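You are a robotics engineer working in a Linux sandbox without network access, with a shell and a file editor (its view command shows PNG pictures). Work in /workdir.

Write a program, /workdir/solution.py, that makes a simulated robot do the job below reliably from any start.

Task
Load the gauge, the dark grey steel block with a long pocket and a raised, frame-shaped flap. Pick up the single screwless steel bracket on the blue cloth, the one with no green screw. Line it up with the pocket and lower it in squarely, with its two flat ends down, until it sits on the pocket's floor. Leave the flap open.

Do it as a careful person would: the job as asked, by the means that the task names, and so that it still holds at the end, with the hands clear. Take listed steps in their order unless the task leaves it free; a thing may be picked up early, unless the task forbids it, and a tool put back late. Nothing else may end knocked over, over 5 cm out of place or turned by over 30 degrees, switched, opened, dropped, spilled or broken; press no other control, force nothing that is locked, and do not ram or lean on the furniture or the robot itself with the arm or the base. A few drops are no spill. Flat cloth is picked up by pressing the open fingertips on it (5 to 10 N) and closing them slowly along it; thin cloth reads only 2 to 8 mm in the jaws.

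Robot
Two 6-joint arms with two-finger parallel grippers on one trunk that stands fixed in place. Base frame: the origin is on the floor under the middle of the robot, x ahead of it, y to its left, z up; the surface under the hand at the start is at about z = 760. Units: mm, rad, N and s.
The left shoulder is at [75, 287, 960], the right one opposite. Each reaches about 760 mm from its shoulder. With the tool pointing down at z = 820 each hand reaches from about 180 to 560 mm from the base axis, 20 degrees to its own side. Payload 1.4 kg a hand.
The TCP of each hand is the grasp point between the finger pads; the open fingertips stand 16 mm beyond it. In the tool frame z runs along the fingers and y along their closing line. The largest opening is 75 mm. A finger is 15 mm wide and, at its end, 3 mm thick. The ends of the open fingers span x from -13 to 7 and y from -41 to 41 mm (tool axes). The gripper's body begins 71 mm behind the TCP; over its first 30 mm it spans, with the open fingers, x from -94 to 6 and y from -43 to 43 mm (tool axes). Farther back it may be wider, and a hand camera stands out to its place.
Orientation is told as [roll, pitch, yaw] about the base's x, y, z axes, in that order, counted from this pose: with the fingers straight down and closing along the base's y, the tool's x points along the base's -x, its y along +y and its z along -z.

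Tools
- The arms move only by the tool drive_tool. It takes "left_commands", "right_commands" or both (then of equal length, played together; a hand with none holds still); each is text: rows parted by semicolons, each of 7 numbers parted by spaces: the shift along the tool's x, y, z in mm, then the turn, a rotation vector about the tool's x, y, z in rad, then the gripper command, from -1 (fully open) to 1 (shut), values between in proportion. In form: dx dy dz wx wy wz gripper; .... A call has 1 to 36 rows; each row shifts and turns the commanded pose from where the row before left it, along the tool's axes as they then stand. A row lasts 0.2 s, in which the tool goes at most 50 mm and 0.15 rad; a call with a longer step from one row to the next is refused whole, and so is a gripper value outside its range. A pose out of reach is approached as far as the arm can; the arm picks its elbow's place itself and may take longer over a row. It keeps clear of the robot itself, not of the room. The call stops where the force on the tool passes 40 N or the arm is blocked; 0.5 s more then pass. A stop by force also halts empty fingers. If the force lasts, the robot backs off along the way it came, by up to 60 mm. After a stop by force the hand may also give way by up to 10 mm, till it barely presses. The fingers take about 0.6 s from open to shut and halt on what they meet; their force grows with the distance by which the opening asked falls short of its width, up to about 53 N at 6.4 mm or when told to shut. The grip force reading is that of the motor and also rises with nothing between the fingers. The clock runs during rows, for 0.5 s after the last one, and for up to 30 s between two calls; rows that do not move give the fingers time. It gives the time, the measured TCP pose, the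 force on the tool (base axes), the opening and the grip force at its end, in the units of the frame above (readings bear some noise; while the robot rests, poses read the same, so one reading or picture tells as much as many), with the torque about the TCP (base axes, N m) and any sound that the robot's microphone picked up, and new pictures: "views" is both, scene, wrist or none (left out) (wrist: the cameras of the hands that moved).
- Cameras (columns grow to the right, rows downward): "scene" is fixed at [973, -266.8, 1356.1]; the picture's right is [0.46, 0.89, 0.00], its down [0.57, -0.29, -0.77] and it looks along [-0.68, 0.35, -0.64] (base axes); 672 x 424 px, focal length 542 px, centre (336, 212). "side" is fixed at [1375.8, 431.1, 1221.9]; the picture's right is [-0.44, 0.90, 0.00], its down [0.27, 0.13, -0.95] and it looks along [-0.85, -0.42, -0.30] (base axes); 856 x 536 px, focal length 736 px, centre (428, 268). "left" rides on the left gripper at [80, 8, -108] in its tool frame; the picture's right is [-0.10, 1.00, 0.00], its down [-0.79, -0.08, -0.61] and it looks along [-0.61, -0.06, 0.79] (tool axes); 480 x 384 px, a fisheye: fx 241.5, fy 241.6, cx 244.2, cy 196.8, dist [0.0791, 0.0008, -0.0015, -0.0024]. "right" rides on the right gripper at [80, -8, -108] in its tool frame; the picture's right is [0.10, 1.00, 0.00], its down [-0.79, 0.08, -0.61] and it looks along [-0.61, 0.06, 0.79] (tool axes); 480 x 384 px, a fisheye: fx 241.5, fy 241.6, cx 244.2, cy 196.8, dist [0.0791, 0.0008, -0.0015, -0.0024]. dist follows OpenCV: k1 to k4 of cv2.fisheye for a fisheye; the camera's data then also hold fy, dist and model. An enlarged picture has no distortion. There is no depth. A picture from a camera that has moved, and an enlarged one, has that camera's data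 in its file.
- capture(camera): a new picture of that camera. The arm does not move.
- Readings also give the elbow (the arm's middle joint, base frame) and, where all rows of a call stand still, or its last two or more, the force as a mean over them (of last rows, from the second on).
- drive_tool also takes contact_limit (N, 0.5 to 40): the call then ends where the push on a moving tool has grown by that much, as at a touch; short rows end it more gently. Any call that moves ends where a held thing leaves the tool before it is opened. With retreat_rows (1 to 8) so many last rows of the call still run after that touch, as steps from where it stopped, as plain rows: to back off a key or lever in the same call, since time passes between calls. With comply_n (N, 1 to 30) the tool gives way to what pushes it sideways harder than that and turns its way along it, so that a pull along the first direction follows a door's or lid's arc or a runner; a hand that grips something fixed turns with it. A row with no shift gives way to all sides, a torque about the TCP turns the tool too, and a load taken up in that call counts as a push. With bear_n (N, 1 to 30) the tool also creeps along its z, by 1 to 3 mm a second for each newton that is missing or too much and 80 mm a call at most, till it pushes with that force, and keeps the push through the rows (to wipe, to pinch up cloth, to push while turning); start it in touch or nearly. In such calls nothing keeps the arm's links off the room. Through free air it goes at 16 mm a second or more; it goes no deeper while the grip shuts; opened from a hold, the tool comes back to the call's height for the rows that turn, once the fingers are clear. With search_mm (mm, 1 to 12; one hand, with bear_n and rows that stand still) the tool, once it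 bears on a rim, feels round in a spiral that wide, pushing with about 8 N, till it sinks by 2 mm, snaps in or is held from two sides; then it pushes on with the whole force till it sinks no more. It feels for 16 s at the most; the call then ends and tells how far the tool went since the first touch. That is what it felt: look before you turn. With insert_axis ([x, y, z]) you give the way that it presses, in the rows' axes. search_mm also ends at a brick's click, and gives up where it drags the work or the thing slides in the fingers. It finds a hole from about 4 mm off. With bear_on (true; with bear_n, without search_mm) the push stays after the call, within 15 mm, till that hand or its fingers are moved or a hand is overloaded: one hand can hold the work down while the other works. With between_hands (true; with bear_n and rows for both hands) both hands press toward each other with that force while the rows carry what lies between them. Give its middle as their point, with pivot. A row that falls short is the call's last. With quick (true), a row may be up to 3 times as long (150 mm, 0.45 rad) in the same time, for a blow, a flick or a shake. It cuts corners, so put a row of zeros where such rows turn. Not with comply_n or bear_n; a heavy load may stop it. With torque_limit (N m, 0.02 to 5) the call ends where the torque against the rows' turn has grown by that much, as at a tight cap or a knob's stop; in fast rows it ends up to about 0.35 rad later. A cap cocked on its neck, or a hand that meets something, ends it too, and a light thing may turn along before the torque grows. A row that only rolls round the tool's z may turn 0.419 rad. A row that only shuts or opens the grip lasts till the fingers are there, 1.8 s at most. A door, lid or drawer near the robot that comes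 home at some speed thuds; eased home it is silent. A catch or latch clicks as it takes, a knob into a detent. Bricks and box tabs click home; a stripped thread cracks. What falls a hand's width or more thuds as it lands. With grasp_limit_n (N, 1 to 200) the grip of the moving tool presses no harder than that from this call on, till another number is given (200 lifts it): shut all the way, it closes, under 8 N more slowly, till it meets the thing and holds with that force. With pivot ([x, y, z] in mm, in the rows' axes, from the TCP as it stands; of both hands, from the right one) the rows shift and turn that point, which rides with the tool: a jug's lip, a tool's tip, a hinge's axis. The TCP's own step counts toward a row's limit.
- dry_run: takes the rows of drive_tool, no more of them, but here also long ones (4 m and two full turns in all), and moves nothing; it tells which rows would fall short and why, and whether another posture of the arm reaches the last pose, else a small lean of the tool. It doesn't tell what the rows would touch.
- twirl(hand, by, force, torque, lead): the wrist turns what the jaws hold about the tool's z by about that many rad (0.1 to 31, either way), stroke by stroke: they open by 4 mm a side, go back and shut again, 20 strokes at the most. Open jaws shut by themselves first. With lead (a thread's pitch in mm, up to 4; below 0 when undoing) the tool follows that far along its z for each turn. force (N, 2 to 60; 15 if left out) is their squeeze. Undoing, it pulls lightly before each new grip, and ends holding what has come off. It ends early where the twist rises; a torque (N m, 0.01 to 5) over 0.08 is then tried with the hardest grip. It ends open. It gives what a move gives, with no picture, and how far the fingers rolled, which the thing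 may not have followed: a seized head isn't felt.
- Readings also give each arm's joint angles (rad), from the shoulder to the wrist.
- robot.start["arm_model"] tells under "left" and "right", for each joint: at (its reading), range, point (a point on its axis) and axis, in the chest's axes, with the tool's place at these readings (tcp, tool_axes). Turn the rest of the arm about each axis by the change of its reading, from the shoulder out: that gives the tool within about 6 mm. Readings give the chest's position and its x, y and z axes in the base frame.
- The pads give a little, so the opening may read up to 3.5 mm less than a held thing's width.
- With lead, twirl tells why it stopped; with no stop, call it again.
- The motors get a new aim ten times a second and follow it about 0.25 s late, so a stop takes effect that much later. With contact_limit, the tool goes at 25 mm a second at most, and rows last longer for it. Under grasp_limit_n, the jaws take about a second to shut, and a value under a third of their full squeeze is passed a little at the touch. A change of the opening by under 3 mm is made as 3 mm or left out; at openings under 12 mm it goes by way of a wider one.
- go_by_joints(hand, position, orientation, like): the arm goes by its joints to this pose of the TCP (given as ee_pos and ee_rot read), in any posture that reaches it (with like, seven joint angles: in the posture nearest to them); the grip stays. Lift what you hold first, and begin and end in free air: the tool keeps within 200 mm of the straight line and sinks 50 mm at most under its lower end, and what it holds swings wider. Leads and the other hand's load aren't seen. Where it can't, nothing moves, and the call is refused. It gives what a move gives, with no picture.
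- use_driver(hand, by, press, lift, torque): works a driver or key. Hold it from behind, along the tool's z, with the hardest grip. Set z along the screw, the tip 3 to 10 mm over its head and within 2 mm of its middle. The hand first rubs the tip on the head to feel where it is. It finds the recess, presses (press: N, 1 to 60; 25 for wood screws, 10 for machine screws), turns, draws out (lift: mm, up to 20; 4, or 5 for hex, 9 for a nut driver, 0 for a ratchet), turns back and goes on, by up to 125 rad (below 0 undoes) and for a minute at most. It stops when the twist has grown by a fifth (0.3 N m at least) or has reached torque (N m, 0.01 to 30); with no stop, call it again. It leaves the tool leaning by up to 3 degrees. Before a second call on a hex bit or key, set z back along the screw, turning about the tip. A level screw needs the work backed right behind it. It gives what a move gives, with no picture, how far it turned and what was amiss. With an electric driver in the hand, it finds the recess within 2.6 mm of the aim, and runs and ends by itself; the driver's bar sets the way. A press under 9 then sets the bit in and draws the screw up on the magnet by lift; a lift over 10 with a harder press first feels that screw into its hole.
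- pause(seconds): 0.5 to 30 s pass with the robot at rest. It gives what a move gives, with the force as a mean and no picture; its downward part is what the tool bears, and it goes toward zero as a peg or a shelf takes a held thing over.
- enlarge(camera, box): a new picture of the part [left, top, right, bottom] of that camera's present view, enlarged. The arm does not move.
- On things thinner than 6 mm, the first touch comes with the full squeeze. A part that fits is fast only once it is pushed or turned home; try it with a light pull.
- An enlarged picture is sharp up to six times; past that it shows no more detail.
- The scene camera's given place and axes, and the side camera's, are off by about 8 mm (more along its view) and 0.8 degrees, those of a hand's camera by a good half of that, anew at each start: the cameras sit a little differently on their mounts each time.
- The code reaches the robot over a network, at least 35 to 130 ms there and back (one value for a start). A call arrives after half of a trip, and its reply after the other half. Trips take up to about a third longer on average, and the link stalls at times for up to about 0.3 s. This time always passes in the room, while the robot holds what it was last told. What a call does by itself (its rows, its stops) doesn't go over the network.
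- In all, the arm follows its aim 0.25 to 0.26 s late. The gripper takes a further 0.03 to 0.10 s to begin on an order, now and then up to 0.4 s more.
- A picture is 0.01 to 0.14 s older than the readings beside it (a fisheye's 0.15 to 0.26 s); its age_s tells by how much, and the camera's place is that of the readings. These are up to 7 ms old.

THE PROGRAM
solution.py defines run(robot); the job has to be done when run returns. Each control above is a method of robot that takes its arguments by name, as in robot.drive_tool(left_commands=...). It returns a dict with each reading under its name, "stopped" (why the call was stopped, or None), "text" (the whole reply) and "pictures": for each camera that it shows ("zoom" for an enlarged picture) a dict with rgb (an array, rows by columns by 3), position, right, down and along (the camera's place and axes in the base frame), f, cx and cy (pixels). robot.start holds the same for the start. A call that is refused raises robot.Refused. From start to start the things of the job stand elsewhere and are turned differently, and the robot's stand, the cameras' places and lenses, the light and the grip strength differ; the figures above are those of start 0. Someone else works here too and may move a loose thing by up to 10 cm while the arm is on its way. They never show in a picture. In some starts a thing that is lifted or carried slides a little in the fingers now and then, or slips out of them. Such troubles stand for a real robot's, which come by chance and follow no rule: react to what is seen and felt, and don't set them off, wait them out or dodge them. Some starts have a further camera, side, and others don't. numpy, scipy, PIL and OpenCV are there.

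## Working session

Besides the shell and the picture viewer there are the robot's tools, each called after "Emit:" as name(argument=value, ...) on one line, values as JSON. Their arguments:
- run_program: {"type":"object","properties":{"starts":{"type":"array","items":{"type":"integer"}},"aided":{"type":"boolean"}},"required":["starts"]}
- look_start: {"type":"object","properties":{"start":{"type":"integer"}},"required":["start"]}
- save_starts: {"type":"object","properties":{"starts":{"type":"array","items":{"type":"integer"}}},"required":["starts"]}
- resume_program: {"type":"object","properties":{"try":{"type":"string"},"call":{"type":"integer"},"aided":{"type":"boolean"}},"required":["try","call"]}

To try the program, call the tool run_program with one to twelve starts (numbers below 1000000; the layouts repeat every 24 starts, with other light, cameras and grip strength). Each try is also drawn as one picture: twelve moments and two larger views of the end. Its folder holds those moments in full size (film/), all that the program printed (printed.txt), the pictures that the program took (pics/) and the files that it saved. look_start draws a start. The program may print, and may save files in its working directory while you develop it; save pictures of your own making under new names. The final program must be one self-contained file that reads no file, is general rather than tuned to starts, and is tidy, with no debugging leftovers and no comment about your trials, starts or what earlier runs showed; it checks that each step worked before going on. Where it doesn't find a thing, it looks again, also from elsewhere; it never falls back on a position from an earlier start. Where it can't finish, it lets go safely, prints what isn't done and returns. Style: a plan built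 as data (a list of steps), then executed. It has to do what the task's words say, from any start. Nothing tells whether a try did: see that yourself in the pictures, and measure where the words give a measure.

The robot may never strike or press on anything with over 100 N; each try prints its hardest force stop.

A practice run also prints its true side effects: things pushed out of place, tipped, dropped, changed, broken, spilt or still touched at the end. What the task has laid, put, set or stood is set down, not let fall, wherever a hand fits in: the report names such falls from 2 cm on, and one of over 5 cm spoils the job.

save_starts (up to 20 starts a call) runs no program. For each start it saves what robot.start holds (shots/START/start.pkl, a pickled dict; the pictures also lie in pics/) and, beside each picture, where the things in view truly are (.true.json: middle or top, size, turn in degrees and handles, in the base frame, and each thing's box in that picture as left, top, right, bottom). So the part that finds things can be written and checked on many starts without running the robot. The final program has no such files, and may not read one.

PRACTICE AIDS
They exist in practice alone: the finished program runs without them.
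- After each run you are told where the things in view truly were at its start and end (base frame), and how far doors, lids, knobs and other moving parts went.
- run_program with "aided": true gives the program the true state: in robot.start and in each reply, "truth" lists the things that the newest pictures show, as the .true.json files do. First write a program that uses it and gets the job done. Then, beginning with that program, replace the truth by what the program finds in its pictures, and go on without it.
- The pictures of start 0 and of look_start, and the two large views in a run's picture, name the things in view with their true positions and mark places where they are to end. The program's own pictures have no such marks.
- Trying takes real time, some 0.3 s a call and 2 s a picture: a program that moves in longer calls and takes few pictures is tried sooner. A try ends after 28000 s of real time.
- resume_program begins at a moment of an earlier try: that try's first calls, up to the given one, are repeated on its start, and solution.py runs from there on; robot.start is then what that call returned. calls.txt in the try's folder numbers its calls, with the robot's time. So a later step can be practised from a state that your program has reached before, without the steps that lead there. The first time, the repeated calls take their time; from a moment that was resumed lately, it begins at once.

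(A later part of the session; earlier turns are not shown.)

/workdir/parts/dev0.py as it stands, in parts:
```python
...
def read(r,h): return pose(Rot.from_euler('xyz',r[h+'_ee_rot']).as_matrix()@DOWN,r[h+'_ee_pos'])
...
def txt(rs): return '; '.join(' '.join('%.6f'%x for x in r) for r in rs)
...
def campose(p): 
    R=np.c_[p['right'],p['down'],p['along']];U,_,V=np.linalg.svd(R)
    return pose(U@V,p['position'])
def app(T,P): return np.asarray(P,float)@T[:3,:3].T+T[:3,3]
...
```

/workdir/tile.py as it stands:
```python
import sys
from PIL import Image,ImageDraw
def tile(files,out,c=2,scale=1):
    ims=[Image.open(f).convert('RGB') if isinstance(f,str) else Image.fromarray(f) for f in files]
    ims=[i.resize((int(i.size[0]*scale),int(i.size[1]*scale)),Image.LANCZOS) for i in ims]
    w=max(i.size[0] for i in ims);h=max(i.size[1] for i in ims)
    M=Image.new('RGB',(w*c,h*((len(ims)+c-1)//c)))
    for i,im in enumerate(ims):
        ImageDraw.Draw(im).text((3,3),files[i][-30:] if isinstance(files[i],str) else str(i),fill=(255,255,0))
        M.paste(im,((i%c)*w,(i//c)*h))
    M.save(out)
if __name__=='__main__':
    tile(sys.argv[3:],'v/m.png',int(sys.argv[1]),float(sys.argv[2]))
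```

View /workdir/v/m.png

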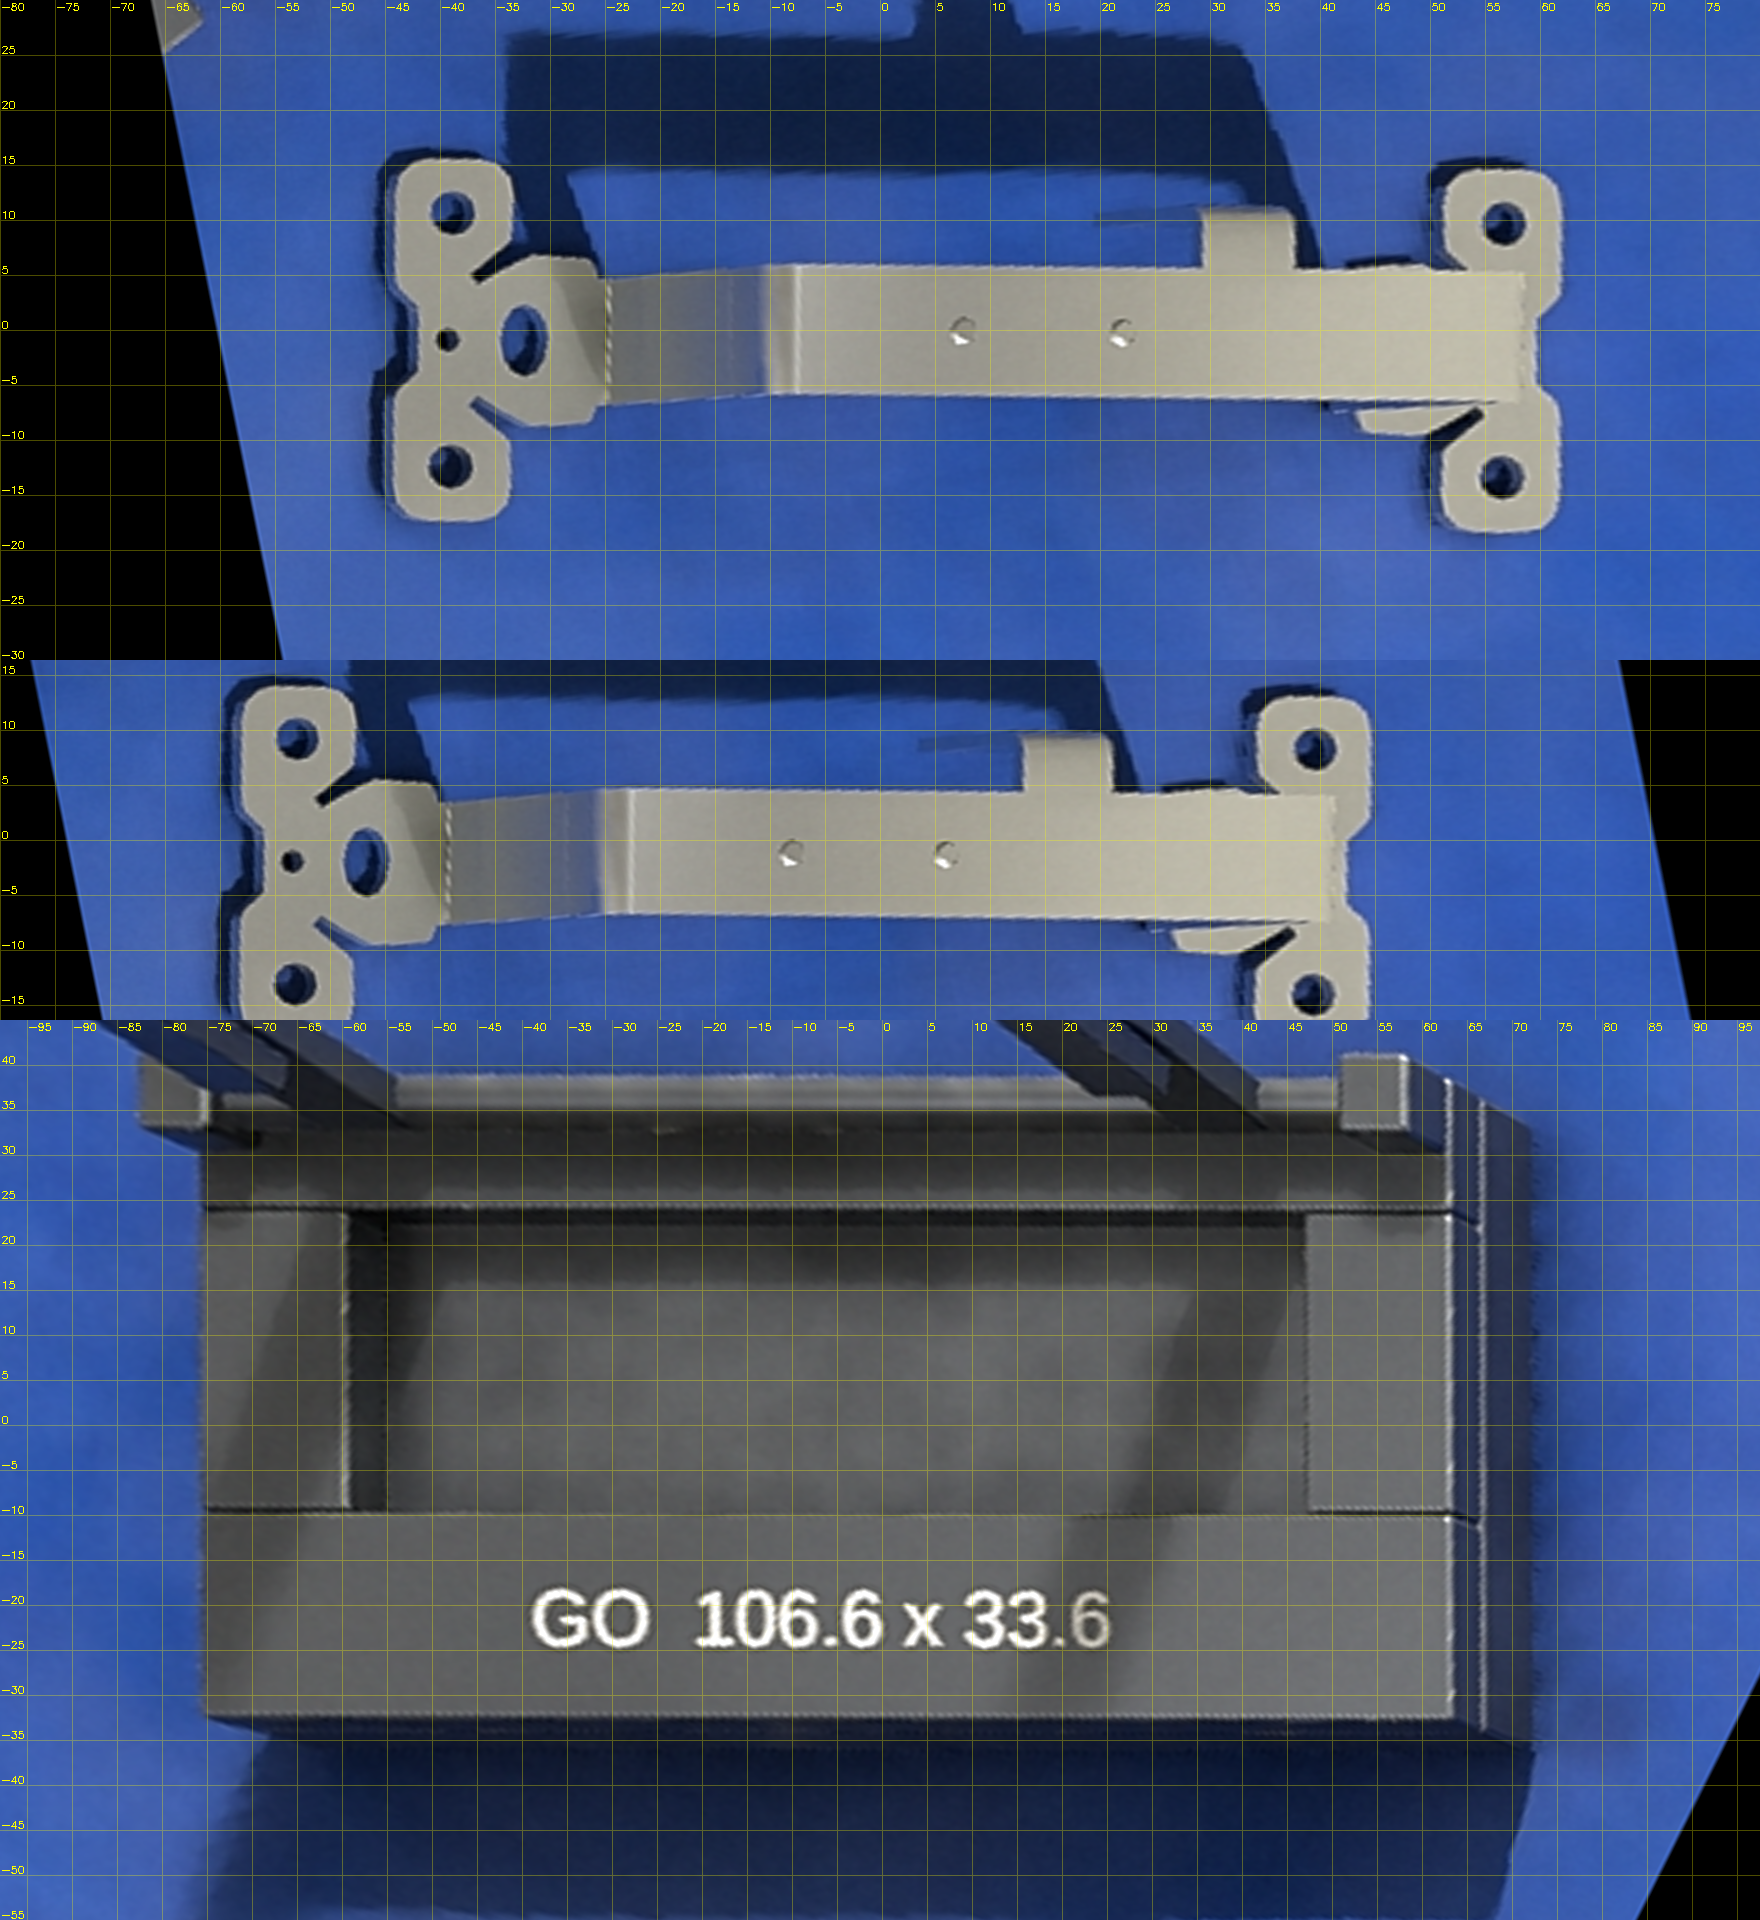

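```bash
cd /workdir && cat > parts/p1_geom.py <<'E'
import cv2
import numpy as np
from scipy.spatial.transform import Rotation

# ----------------------------------------------------------------------------
# Poses (4 x 4 matrices, mm and rad)
# ----------------------------------------------------------------------------

DEG = np.pi / 180
inv = np.linalg.inv
norm = np.linalg.norm


def pose(rotation=np.eye(3), place=(0, 0, 0)):
    result = np.eye(4)
    result[:3, :3] = rotation
    result[:3, 3] = place
    return result


def shift(x=0.0, y=0.0, z=0.0):
    return pose(place=(x, y, z))


def turn(x=0.0, y=0.0, z=0.0):
    return pose(cv2.Rodrigues(np.array([x, y, z], float))[0])


def rotvec(frame):
    return Rotation.from_matrix(frame[:3, :3]).as_rotvec()


def apply(frame, points):
    return np.asarray(points, float) @ frame[:3, :3].T + frame[:3, 3]


def nudged(frame, step):
    """The frame shifted by step[:3] and turned about its own origin by step[3:] (outer axes)."""
    return pose(turn(*step[3:])[:3, :3] @ frame[:3, :3], frame[:3, 3] + step[:3])


def gap(start, goal):
    """The step with which nudged() takes start to goal."""
    return np.r_[goal[:3, 3] - start[:3, 3], rotvec(goal[:3, :3] @ start[:3, :3].T)]


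def yaw_of(frame):
    return np.arctan2(frame[1, 0], frame[0, 0])


def tilt_of(frame):
    return np.arccos(np.clip(frame[2, 2], -1, 1))


def wrapped(angle):
    return (angle + np.pi) % (2 * np.pi) - np.pi


def unit(vectors):
    return vectors / (norm(vectors, axis=-1, keepdims=True) + 1e-12)


def box(xs, ys, zs):
    return np.array([[x, y, z] for x in xs for y in ys for z in zs], float)


E
cat > parts/p3_track.py <<'E'
# ----------------------------------------------------------------------------
# Fitting a model's edges to pictures
# ----------------------------------------------------------------------------

def blueness(rgb):
    return (rgb[..., 2] - rgb[..., 0]) / (rgb[..., 2] + rgb[..., 0] + 12.0)


class View:
    """One picture with its lens; place is where its camera is said to be."""

    def __init__(self, picture):
        self.lens = picture
        self.rgb = np.asarray(picture["rgb"], np.float32)
        self.size = np.array(self.rgb.shape[1::-1])
        u, _, vt = np.linalg.svd(np.c_[picture["right"], picture["down"], picture["along"]])
        self.place = pose(u @ vt, picture["position"])
        self._blurred = {}

    def project(self, points):
        """Pixel indices of points given in the camera's axes."""
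        lens = self.lens
        if lens.get("dist") is None:
            flat = points[..., :2] / np.maximum(points[..., 2:], 1.0)
        else:
            radius = norm(points[..., :2], axis=-1, keepdims=True) + 1e-9
            angle = np.arctan2(radius, points[..., 2:])
            bent = angle * np.polyval([*lens["dist"][::-1], 1.0], angle * angle)
            flat = points[..., :2] * (bent / radius)
        return flat * [lens["f"], lens.get("fy", lens["f"])] + [lens["cx"] - 0.5, lens["cy"] - 0.5]

    def shows(self, pixels, margin=0):
        return np.all((pixels >= margin) & (pixels <= self.size - 1 - margin), axis=-1)

    def blurred(self, sigma):
        sigma = max(0.5, round(2 * sigma) / 2)
        if sigma not in self._blurred:
            self._blurred[sigma] = cv2.GaussianBlur(self.rgb, (0, 0), sigma)
        return self._blurred[sigma]


def sample(image, pixels):
    pixels = pixels.astype(np.float32)
    return cv2.remap(image, pixels[..., 0], pixels[..., 1], cv2.INTER_LINEAR,
                     borderMode=cv2.BORDER_REPLICATE)


def hidden(points, blockers):
    """Which points (camera axes) lie behind one of the (solids, their frame) pairs."""
    result = np.zeros(len(points), bool)
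    for solids, frame in blockers:
        back = inv(frame)
        eye, rays = back[:3, 3], points @ back[:3, :3].T
        for planes in solids:
            rate = rays @ planes[:, :3].T + 1e-12
            cut = -(planes[:, :3] @ eye + planes[:, 3]) / rate
            enter = np.where(rate < 0, cut, 0).max(axis=1)
            leave = np.where(rate > 0, cut, 1).min(axis=1)
            result |= np.maximum(enter, 0) < np.minimum(leave, 1)
    return result


def edge_points(model, frame):
    """The model's edge samples as seen from the camera: place, direction and outward side."""
    points = apply(frame, model.points)
    along = model.along @ frame[:3, :3].T
    out = unit(np.cross(along, points))
    out *= np.where(np.sum(out * (model.outward @ frame[:3, :3].T), axis=1) < 0, -1, 1)[:, None]
    return points + out * model.radius[:, None], along, out


def visible_edges(model, frame, blockers):
    points, _, out = edge_points(model, frame)
    own = [(model.solids, frame)]
    stretch = np.where(model.kind == OUTLINE, 3.0, 1 - 0.4 / norm(points, axis=1))[:, None]
    seen = ~hidden((points + 0.5 * out) * stretch, own)
    seen &= ~hidden((points + 1.2 * out) * stretch, own) | (model.kind != OUTLINE)
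    facing = -unit(points) @ frame[:3, 2]
    seen &= (model.kind == OUTLINE) | (facing * model.face > 0.15)
    for side in (-1.0, 1.0):
        seen &= ~hidden(points + side * out, blockers)
    return seen


def match_edges(model, frame, view, seen, reach, on_cloth):
    """Seeks each edge sample within reach (mm) across its edge.

    Gives the samples' numbers, the pixels found, the normals, pixels per mm and strengths.
    """
    points, along, out = edge_points(model, frame)
    pixels = view.project(points)
    index = np.flatnonzero(seen & view.shows(pixels, 4) & (points[:, 2] > 15))
    if len(index) == 0:
        return None
    points, pixels = points[index], pixels[index]
    tangent = unit(view.project(points + 0.1 * along[index]) - pixels)
    normal = tangent[:, ::-1] * [1, -1]
    scale = np.sum((view.project(points + 0.1 * out[index]) - pixels) * normal, axis=1) * 10
    normal *= np.sign(scale)[:, None]
    scale = np.abs(scale)
    stride = max(0.6, reach * np.median(scale) / 12)
    steps = np.arange(-24, 25)
    image = view.blurred(0.7 * stride)
    line = pixels[:, None] + (steps * stride)[None, :, None] * normal[:, None]
    colours = sum(sample(image, line + side * stride * tangent[:, None]) for side in (-2, 0, 2)) / 3

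    def at(values, offset):
        return values[:, 11 + offset:38 + offset]

    grey, blue = colours.mean(axis=2), blueness(colours)
    wide = 2 if stride > 1 else 3
    response = norm(at(colours, 1) - at(colours, -1), axis=2) / np.sqrt(at(grey, 0) + 20) / 2
    if on_cloth:
        response *= np.clip((at(blue, wide) - at(blue, -wide) - 0.04) / 0.2, 0, 1)
    half = int(np.clip(round(0.7 * np.median(scale) / stride), 2, 11))
    soft = cv2.GaussianBlur(grey, (15, 1), half / 2.5)
    ridge = (at(soft, 0) - np.maximum(at(soft, half), at(soft, -half))) / (at(soft, 0) + 20)
    crest = (2 * at(soft, 0) - at(soft, half) - at(soft, -half)) / 40
    response = np.where((model.kind[index] == STROKE)[:, None], crest * (ridge > 0.03), response)

    peaks = (response[:, 1:-1] >= response[:, :-2]) & (response[:, 1:-1] > response[:, 2:])
    offsets = steps[12:37] * stride
    span = np.maximum(reach * scale, 2.0)[:, None]
    merit = np.sqrt(np.maximum(response[:, 1:-1], 0)) * peaks * np.exp(-(offsets / span) ** 2)
    merit *= (np.abs(offsets) <= 1.3 * span) & (response[:, 1:-1] > 0.2)
    rows, best = np.arange(len(index)), merit.argmax(axis=1)
    before, top, after = (response[rows, best + k] for k in range(3))
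    fine = np.clip(0.5 * (after - before) / np.maximum(2 * top - before - after, 1e-6), -0.5, 0.5)
    found = pixels + (offsets[best] + fine * stride)[:, None] * normal
    strength = np.clip(top, 0, 1) * (merit[rows, best] > 0)
    return index, found, normal, scale, strength


class Fit:
    """A model's frame in camera axes, the share of its edges that were found, and its spread."""

    def __init__(self, frame, share=0.0, count=0, spread=None):
        self.frame, self.share, self.count, self.spread = frame, share, count, spread


def fit_model(model, guess, views, reaches, blockers=(), on_cloth=True, trust=(15.0, 0.15)):
    """Refines guess over pictures from one camera place, with ever shorter reaches (mm).

    trust says how far (mm, rad; one pair or six values in the model's axes) guess may be off.
    """
    sigmas = np.repeat(trust, 6 // len(trust))
    axes = np.kron(np.eye(2), guess[:3, :3])
    prior = axes @ np.diag(1 / sigmas ** 2) @ axes.T
    frame, result = guess, Fit(guess)
    for reach in reaches:
        seen = visible_edges(model, frame, blockers)
        points = edge_points(model, frame)[0]
        slopes, misses, strengths, grains = [], [], [], []
        for view in views:
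            match = match_edges(model, frame, view, seen, reach, on_cloth)
            if match is None:
                continue
            index, found, normal, scale, strength = match
            pixels = view.project(points[index])
            pull = np.stack([np.sum((view.project(points[index] + 0.01 * axis) - pixels) * normal, axis=1)
                             for axis in np.eye(3)], axis=1) / (0.01 * scale[:, None])
            slopes.append(np.c_[pull, np.cross(points[index] - frame[:3, 3], pull)])
            misses.append(np.sum((found - pixels) * normal, axis=1) / scale)
            strengths.append(strength)
            grains.append(1 / scale)
        if not slopes:
            return Fit(guess)
        slopes, misses, strengths, grains = map(np.concatenate, (slopes, misses, strengths, grains))
        noise = np.hypot(0.4 * grains, 0.05)
        step, drift = np.zeros(6), gap(guess, frame)
        for width in (0.6, 0.4, 0.25, 0.2, 0.15):
            tolerance = np.maximum(width * reach, 1.5 * noise)
            weights = strengths / (1 + ((misses - slopes @ step) / tolerance) ** 2) ** 2
            weights /= (2 * tolerance) ** 2
            firmness = slopes.T @ (slopes * weights[:, None]) + prior
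            step = np.linalg.solve(firmness, slopes.T @ (weights * misses) - prior @ drift)
        frame = nudged(frame, step)
        good = (np.abs(misses - slopes @ step) < 2.5 * noise) & (strengths > 0)
        result = Fit(frame, good.mean(), int(good.sum()), inv(firmness))
    return result


E
cat > parts/pm_param.py <<'E'
from scipy.spatial import ConvexHull
OUTLINE, RIM, STROKE = range(3)
def solid(corners):
    return np.unique(ConvexHull(corners).equations.round(6), axis=0)
class Model:
    def __init__(s,counts=None):
        s.rows=[];s.solids=[];s.counts=counts;s.used=[]
    def edge(s,a,b,outward,kind,radius=0.,pitch=2.,inset=0.,face=1):
        a,b=np.array(a,float),np.array(b,float);d=unit(b-a);a,b=a+inset*d,b-inset*d
        n=max(1,round(norm(b-a)/pitch)) if s.counts is None else s.counts[len(s.used)]
        s.used.append(n)
        t=(np.arange(n)+.5)/n
        s.rows.append(np.c_[a+t[:,None]*(b-a),np.tile([*d,*outward,radius,kind,face],(n,1))])
    def oval(s,c,rx,ry,kind,n,arc=(0,360)):
        t=(arc[0]+(np.arange(n)+.5)/n*(arc[1]-arc[0]))*DEG;z=0*t
        s.rows.append(np.c_[c+np.c_[rx*np.cos(t),ry*np.sin(t),z],unit(np.c_[-rx*np.sin(t),ry*np.cos(t),z]),-unit(np.c_[ry*np.cos(t),rx*np.sin(t),z]),z,z+kind,z+1])
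    def block(s,xs,ys,zs,r,frame=np.eye(4),low=True):
        if s.counts is None: s.solids.append(solid(apply(frame,box(*[(v[0]+.3,v[1]-.3) for v in (xs,ys,zs)]))))
        lim=np.array([xs,ys,zs],float)+[r,-r]
        for ax in range(3):
            o=[k for k in range(3) if k!=ax]
            for i in (0,1):
                for j in (0,1):
                    a=np.zeros(3);out=np.zeros(3)
                    a[o]=lim[o[0],i],lim[o[1],j];out[o]=2*i-1,2*j-1
                    if not low and out[2]<0: continue
                    b=a.copy();a[ax],b[ax]=lim[ax]
                    s.edge(apply(frame,a),apply(frame,b),frame[:3,:3]@out,OUTLINE,r,2.5,1)
    def done(s):
        R=np.vstack(s.rows);s.points,s.along,s.outward,s.radius,s.kind,s.face=R[:,:3],R[:,3:6],R[:,6:9],R[:,9],R[:,10],R[:,11];return s
BP=dict(t=1.2,top=20.,hx=47.8,hy=11.5,hr=2.,sx=48.2,sr=1.05,ox=41.2,oa=2.05,ob=3.15,w=5.75,t0=5.,t1=13.2)
EAR=[(35.5,7.5),(40.5,7.6),(45.3,5.1),(45.9,5.9),(42.3,9.0),(42.3,13.5),(43.2,15.5),(45.5,16.5),(50.5,16.5),(52.3,15.3),(53,13),(53,5.5),(51,3.2)]
for i,(x,y) in enumerate(EAR): BP['x%d'%i]=x;BP['y%d'%i]=y
def bracket(p,counts=None):
    m=Model(counts);t=p['t']
    E=[(p['x%d'%i],p['y%d'%i]) for i in range(len(EAR))];E.append((E[-1][0],0))
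    for sx in(-1,1):
        for sy in(-1,1):
            for (a,b),(c,d) in zip(E,E[1:]):
                m.edge((sx*a,sy*b,t),(sx*c,sy*d,t),(-sx*(d-b),sy*(c-a),0),RIM,pitch=1.,inset=.3)
            m.oval((sx*p['hx'],sy*p['hy'],t),p['hr'],p['hr'],RIM,12)
        m.oval((sx*p['sx'],0,t),p['sr'],p['sr'],RIM,6)
        m.oval((sx*p['ox'],0,t),p['oa'],p['ob'],RIM,14)
    w,z=p['w'],p['top']
    m.edge((-31,-w,z),(31,-w,z),(0,-1,0),RIM,pitch=1.2)
    m.edge((-31,w,z),(4,w,z),(0,1,0),RIM,pitch=1.2);m.edge((14,w,z),(31,w,z),(0,1,0),RIM,pitch=1.2)
    m.edge((p['t0'],6.3,z),(p['t0'],9.3,z),(-1,0,0),RIM,pitch=.7);m.edge((p['t1'],6.3,z),(p['t1'],9.3,z),(1,0,0),RIM,pitch=.7)
    if counts is None: m.solids=[solid(b) for b in (box((-33.5,33.5),(-5.7,5.7),(18.5,19.5)),box((-33.7,-32),(-6,6),(1.5,19)),box((32,33.7),(-6,6),(1.5,19)),box((5,13),(9.5,11),(8,19)))]
    return m.done()
GP=dict(L=70.,y0=-40.,y1=32.,h=15.,r=.6,kx=62.,ky=24.,kz=9.,py=28.,pz=4.,fx=56.,fi=46.,fl=82.,fb=66.,f0=-2.5,f1=2.5,fr=.6,tz=0.,ty=-28.4,rod=3.)
GLY=[(-29.2,2.7,2.7),(-22.5,2.7,2.7),(-7.4,1.6,2.7)]
for i,g in enumerate(GLY): GP['gx%d'%i],GP['ga%d'%i],GP['gb%d'%i]=g
GP.update(s0=-2.7,s1=4.2,s2=29.6,sa=1.6,sb=1.7,sy=-29.4,one=-11.9,xx=11.,xa=1.5,xy=-29.1,th0=17.8,th1=22.6,tha=1.7,thb=1.4,thy=-29.7)
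def gauge(p,counts=None):
    m=Model(counts);L=p['L']
    m.block((-L,L),(p['y0'],p['y1']),(-p['h'],0),p['r'])
    F=shift(0,p['py'],p['pz'])@turn(-10*DEG)
    for s in(-1,1):
        m.block(sorted((s*p['kx'],s*L)),(p['ky'],p['y1']),(0,p['kz']),p['r'],low=False)
        m.block(sorted((s*p['fi'],s*p['fx'])),(p['f0'],p['f1']),(0,p['fb']+1),p['fr'],F)
        if counts is None: m.solids.append(solid(apply(F,box((s*45,s*55),(-7,0),(14,42)))))
    m.block((-p['fx'],p['fx']),(p['f0'],p['f1']),(p['fb'],p['fl']),p['fr'],F)
    m.edge((-60,p['py'],p['pz']),(60,p['py'],p['pz']),(0,1,.3),OUTLINE,p['rod'],2.5)
    if counts is None: m.solids.append(solid(apply(F,[[x,2.7*np.cos(t),2.7*np.sin(t)] for x in(-62,62) for t in np.arange(8)*np.pi/4])))
    z=p['tz']
    for i in range(3): m.oval((p['gx%d'%i],p['ty'],z),p['ga%d'%i],p['gb%d'%i],STROKE,12,(70,290) if i==0 else (0,360))
    for i in range(3): m.oval((p['s%d'%i],p['sy'],z),p['sa'],p['sb'],STROKE,9,(-170,100))
    for i in range(2): m.oval((p['th%d'%i],p['thy'],z),p['tha'],p['thb'],STROKE,6,(-130,40))
    m.edge((p['one'],-30.2,z),(p['one'],-27,z),(1,0,0),STROKE,pitch=.6)
    for s in(-1,1):
        for k in (-1,1):
            m.edge((p['xx']+s*.5*p['xa'],p['xy']+k*1.,z),(p['xx']+s*p['xa'],p['xy']+k*2,z),(1,0,0),STROKE,pitch=.6)
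    return m.done()
E
cat > lib.py <<'E'
import pickle,sys,json,glob,time
for f in ('p1_geom','pm_param','p3_track'): exec(open(f'/workdir/parts/{f}.py').read())
from tile import tile
np.set_printoptions(suppress=True,precision=3,linewidth=200)
def draw(view,items,s=1):
    im=cv2.resize(view.rgb.astype(np.uint8),None,fx=s,fy=s,interpolation=cv2.INTER_CUBIC)
    for k,(m,F,bl) in enumerate(items):
        P=edge_points(m,F)[0][visible_edges(m,F,bl)]
        for u in (view.project(P)+.5)*s-.5: cv2.circle(im,tuple(int(round(x*16)) for x in np.clip(u,-999,9999)),12,[(255,0,0),(0,255,0),(255,255,0)][k],-1,cv2.LINE_AA,4)
    return im
E
cat > t1.py <<'E'
from lib import *
o=pickle.load(open('runs/005_start13/z.pkl','rb'))+[x for x in pickle.load(open('runs/005_start23/z.pkl','rb')) if x[0]=='gauge']
M={'gauge':gauge(GP),'bracket':bracket(BP)}
ims=[];res=[]
for name,T,zs,O in o:
    if name=='grip':continue
    V=[View(z) for z in zs[:3]];m=M[name]
    F0=inv(V[0].place)@O@shift(z=6 if name=='gauge' else 0)
    t=time.time()
    c=[fit_model(m,nudged(F0,np.array([dx,dy,0,0,0,0.])),V[:1],(6,6,4,3,2,1)) for dx in(-14,-7,0,7,14) for dy in (-14,-7,0,7,14)]
    f=max(c,key=lambda f:f.count)
    f=fit_model(m,f.frame,V,(2,1.5,1,1,.6))
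    print(name,f.share,f.count,gap(F0,f.frame),time.time()-t)
    ims.append(draw(V[0],[(m,f.frame,())],1.3));res.append((name,zs,f.frame))
pickle.dump(res,open('v/fits.pkl','wb'))
tile([ims[i] for i in(0,5,6,10,12,18)],'v/m.png',3)
E
python3 t1.py
```

```text
gauge 0.6582466567607727 443 [ 2.254  4.18   2.902  0.001 -0.033  0.034] 1.0154123306274414
gauge 0.7104743083003953 719 [ 1.056  2.797 -1.885  0.028 -0.039  0.03 ] 1.0324122905731201
gauge 0.6873350923482849 521 [ 3.638  3.33   5.592 -0.01  -0.036  0.043] 0.929145336151123
gauge 0.6297376093294461 432 [ 2.786  4.309  1.059  0.004 -0.021  0.042] 0.8461956977844238
gauge 0.6437956204379562 441 [ 3.528  4.238  0.727 -0.006 -0.013  0.046] 0.8568782806396484
gauge 0.6414746543778802 696 [-0.109  6.158  2.046 -0.003 -0.076  0.005] 1.0846595764160156
gauge 0.5028968713789108 434 [ 0.235  4.931  3.858 -0.049 -0.054  0.018] 1.2207255363464355
bracket 0.884393063583815 612 [ 2.905  7.116 -3.195  0.023 -0.035  0.035] 0.6065044403076172
bracket 0.8917748917748918 618 [ 2.612  7.273 -2.92   0.024 -0.036  0.036] 0.6304621696472168
bracket 0.8663522012578616 551 [ 5.149  9.768 -0.62   0.02  -0.04   0.038] 0.5958061218261719
bracket 0.9208523592085236 605 [ 0.319  8.449 -1.838  0.017 -0.026  0.042] 0.5980503559112549
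bracket 0.8609077598828697 588 [ 0.835  8.356 -2.8    0.007 -0.018  0.038] 0.5779390335083008
bracket 0.7901408450704225 561 [ 4.473  7.685  0.028 -0.014 -0.03   0.037] 0.6118078231811523
bracket 0.8547249647390691 606 [ 4.478  7.395 -1.793  0.028 -0.016  0.039] 0.6432156562805176
gauge 0.5543130990415336 347 [-3.871 -6.27  -4.623  0.067  0.004 -0.039] 0.9756224155426025
gauge 0.51213282247765 401 [ 3.625 -8.981 11.63  -0.057  0.025 -0.035] 1.324326992034912
gauge 0.724 362 [  3.003 -17.005  25.098   0.056   0.01   -0.039] 0.8492515087127686
gauge 0.6627296587926509 505 [ 3.911 -5.7   -4.756  0.068  0.05  -0.011] 0.9813106060028076
gauge 0.7246049661399548 642 [ 7.175 -0.895 -1.828  0.029  0.097  0.03 ] 1.1176280975341797
gauge 0.47147147147147145 471 [-9.365 -6.227  8.284 -0.065  0.074  0.014] 0.9275598526000977
gauge 0.7447795823665894 642 [-9.475  1.201  1.484 -0.028 -0.028 -0.064] 1.1920154094696045
```

View /workdir/v/m.png

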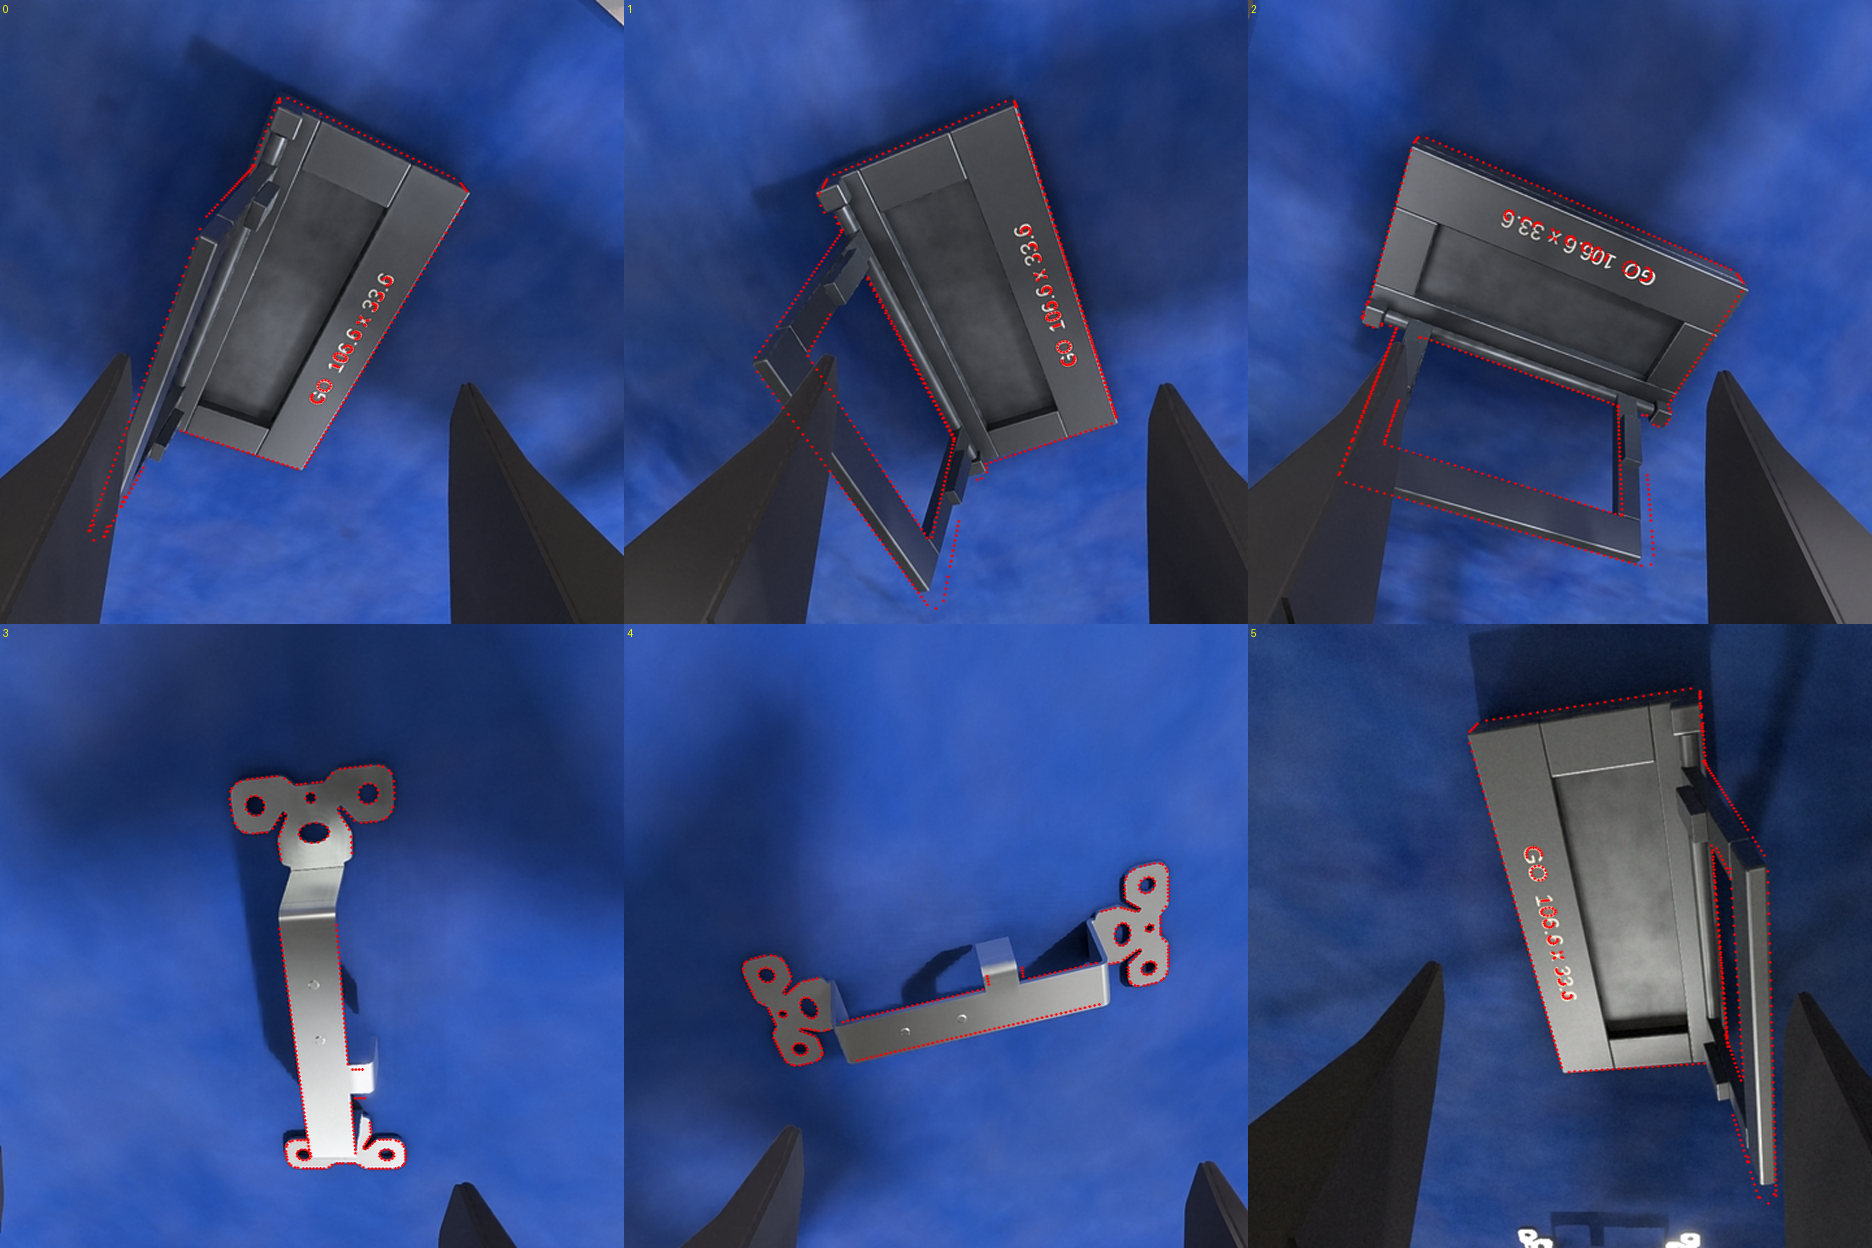

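```bash
cd /workdir && cat parts/dev0.py > solution.py; cat >> solution.py <<'E'
def run(robot):
    out=[]
    for g in (-1,.6):
        r=robot.drive_tool(left_commands=txt([[0]*6+[g]]*3),right_commands=txt([[0]*6+[g]]*3))
        for h in ('left','right'):
            boxes=[[125,140,235,250],[255,140,365,250]] if g<0 else [[175,140,315,280]]
            out.append((h,g,r[h+'_gripper_width'],read(r,h),[robot.enlarge(camera=h,box=b)['pictures']['zoom'] for b in boxes]))
    pickle.dump(out,open('z.pkl','wb'))
E
cat > ba.py <<'E'
from lib import *
def bundle(build,p,data,reaches,fixed=(),sig=2.,pose_prior=None):
    """data: list of dict(views,frame index,blockers,extra)"""
    keys=[k for k in p if k not in fixed];p0=dict(p);frames=data['frames']
    for reach in reaches:
        n=len(keys);N=n+6*len(frames);H=np.zeros((N,N));g=np.zeros(N);res=[];cache={}
        for it in data['items']:
            ex=it.get('extra',{});ck=tuple(ex.items())
            if ck not in cache:
                m=build({**p,**ex});cache[ck]=m,[build({**p,**ex,k:p[k]+.01},m.used) for k in keys]
            m,dm=cache[ck]
            i=it['i'];F=frames[i];seen=visible_edges(m,F,it.get('bl',()));P=edge_points(m,F)[0]
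            dP=np.array([(edge_points(d,F)[0]-P)/.01 for d in dm])
            for v in it['views']:
                mt=match_edges(m,F,v,seen,reach,True)
                if mt is None: continue
                ix,found,nor,sc,st=mt;px=v.project(P[ix])
                pull=np.stack([np.sum((v.project(P[ix]+.01*a)-px)*nor,1) for a in np.eye(3)],1)/(.01*sc[:,None])
                J=np.zeros((len(ix),N));J[:,:n]=np.einsum('kij,ij->ik',dP[:,ix],pull)
                J[:,n+6*i:n+6*i+6]=np.c_[pull,np.cross(P[ix]-F[:3,3],pull)]
                e=np.sum((found-px)*nor,1)/sc;tol=np.maximum(.3*reach,.6/sc)
                w=st/(1+(e/tol)**2)/tol**2
                H+=J.T@(J*w[:,None]);g+=J.T@(w*e);res.append(e[st>0])
        H[:n,:n]+=np.eye(n)/sig**2;g[:n]+=np.array([p0[k]-p[k] for k in keys])/sig**2
        H+=np.eye(N)*1e-4
        if pose_prior is not None:
            for i,F in enumerate(frames):
                s=slice(n+6*i,n+6*i+6);W=1/np.repeat([1,.002],3)**2;H[s,s]+=np.diag(W);g[s]+=W*gap(F,pose_prior[i])
        d=np.linalg.solve(H,g)
        for k,x in zip(keys,d): p[k]+=x
        for i in range(len(frames)): frames[i]=nudged(frames[i],d[n+6*i:n+6*i+6])
        r=np.concatenate(res)
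    print('mad',np.median(abs(r)),len(r),{k:round(float(v),2) for k,v in p.items()})
    return p
E
cat > t2.py <<'E'
from ba import *
res=pickle.load(open('v/fits.pkl','rb'))
ims=[];out=[]
GP.update(fx=53.5,fl=80,fi=45.5,fb=66)
BP.update(top=20.5)
for name,build,p,fixed in(('bracket',bracket,BP,('t','x10')),('gauge',gauge,GP,('L','y0','pz'))):
    R=[r for r in res if r[0]==name]
    D=dict(frames=[r[2] for r in R],items=[dict(i=i,views=[View(z) for z in r[1][:3]]) for i,r in enumerate(R)])
    for k in range(2):
        bundle(build,p,D,(3,3,2,2,2,1.5,1,1,1,.6,.6,.5) if k==0 else (1.5,1,1,.6,.5,.5),fixed)
        m=build(p)
        for i,it in enumerate(D['items']):
            f=fit_model(m,D['frames'][i],it['views'],(3,2,1.5,1,1,.6));D['frames'][i]=f.frame
            print(round(f.share,2),end=' ')
            if k: ims.append(draw(it['views'][1],[(m,f.frame,())],1.3));out.append((name,R[i][1],f.frame))
pickle.dump((BP,GP),open('v/par.pkl','wb'));pickle.dump(out,open('v/fits2.pkl','wb'))
tile([ims[i] for i in(0,3,5,7,12,18)],'v/m.png',3)
E
python3 t2.py
```

```text
mad 0.031863732014545634 4686 {'t': 1.2, 'top': 20.43, 'hx': 47.72, 'hy': 11.59, 'hr': 1.92, 'sx': 48.12, 'sr': 0.99, 'ox': 41.13, 'oa': 2.03, 'ob': 3.2, 'w': 5.78, 't0': 3.94, 't1': 12.11, 'x0': 35.49, 'y0': 7.59, 'x1': 40.56, 'y1': 7.88, 'x2': 45.45, 'y2': 5.17, 'x3': 46.1, 'y3': 5.99, 'x4': 42.32, 'y4': 9.16, 'x5': 42.19, 'y5': 13.78, 'x6': 42.82, 'y6': 15.9, 'x7': 45.45, 'y7': 16.59, 'x8': 51.07, 'y8': 16.49, 'x9': 52.69, 'y9': 14.91, 'x10': 53.0, 'y10': 13.17, 'x11': 52.98, 'y11': 4.99, 'x12': 50.79, 'y12': 2.93}
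0.97 0.97 1.0 0.98 0.94 1.0 0.99 mad 0.029221154327150483 4693 {'t': 1.2, 'top': 20.43, 'hx': 47.72, 'hy': 11.59, 'hr': 1.92, 'sx': 48.12, 'sr': 0.99, 'ox': 41.13, 'oa': 2.03, 'ob': 3.21, 'w': 5.77, 't0': 3.93, 't1': 12.11, 'x0': 35.5, 'y0': 7.59, 'x1': 40.56, 'y1': 7.88, 'x2': 45.45, 'y2': 5.17, 'x3': 46.1, 'y3': 5.99, 'x4': 42.33, 'y4': 9.15, 'x5': 42.15, 'y5': 14.29, 'x6': 43.46, 'y6': 16.04, 'x7': 45.23, 'y7': 16.59, 'x8': 51.07, 'y8': 16.49, 'x9': 52.69, 'y9': 14.91, 'x10': 53.0, 'y10': 13.17, 'x11': 52.98, 'y11': 4.99, 'x12': 50.79, 'y12': 2.93}
0.97 0.97 1.0 0.98 0.94 1.0 0.99 mad 0.07559197681401769 8385 {'L': 70.0, 'y0': -40.0, 'y1': 32.04, 'h': 16.57, 'r': 0.87, 'kx': 62.3, 'ky': 23.03, 'kz': 7.56, 'py': 27.35, 'pz': 4.0, 'fx': 52.91, 'fi': 42.6, 'fl': 78.8, 'fb': 62.49, 'f0': -2.7, 'f1': 2.87, 'fr': 1.82, 'tz': -0.06, 'ty': -28.8, 'rod': 3.0, 'gx0': -29.34, 'ga0': 2.41, 'gb0': 2.74, 'gx1': -22.55, 'ga1': 2.52, 'gb1': 2.77, 'gx2': -7.45, 'ga2': 1.68, 'gb2': 2.77, 's0': -2.65, 's1': 4.56, 's2': 30.18, 'sa': 1.5, 'sb': 1.67, 'sy': -29.85, 'one': -11.97, 'xx': 11.23, 'xa': 1.44, 'xy': -29.41, 'th0': 18.16, 'th1': 23.03, 'tha': 1.59, 'thb': 1.34, 'thy': -30.19}
0.87 0.9 0.74 0.79 0.78 0.86 0.92 0.74 0.59 0.8 0.82 0.94 0.58 0.9 mad 0.059490142206815824 9077 {'L': 70.0, 'y0': -40.0, 'y1': 31.99, 'h': 16.56, 'r': 0.84, 'kx': 62.3, 'ky': 23.04, 'kz': 7.71, 'py': 27.8, 'pz': 4.0, 'fx': 52.74, 'fi': 42.61, 'fl': 78.69, 'fb': 62.83, 'f0': -3.25, 'f1': 1.89, 'fr': 1.07, 'tz': 0.0, 'ty': -28.81, 'rod': 2.52, 'gx0': -29.36, 'ga0': 2.41, 'gb0': 2.74, 'gx1': -22.58, 'ga1': 2.52, 'gb1': 2.77, 'gx2': -7.5, 'ga2': 1.68, 'gb2': 2.77, 's0': -2.7, 's1': 4.49, 's2': 30.07, 'sa': 1.5, 'sb': 1.67, 'sy': -29.86, 'one': -12.01, 'xx': 11.16, 'xa': 1.44, 'xy': -29.42, 'th0': 18.07, 'th1':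 22.93, 'tha': 1.59, 'thb': 1.35, 'thy': -30.19}
0.88 0.87 0.72 0.79 0.77 0.87 0.92 0.75 0.59 0.79 0.81 0.95 0.57 0.9 
```

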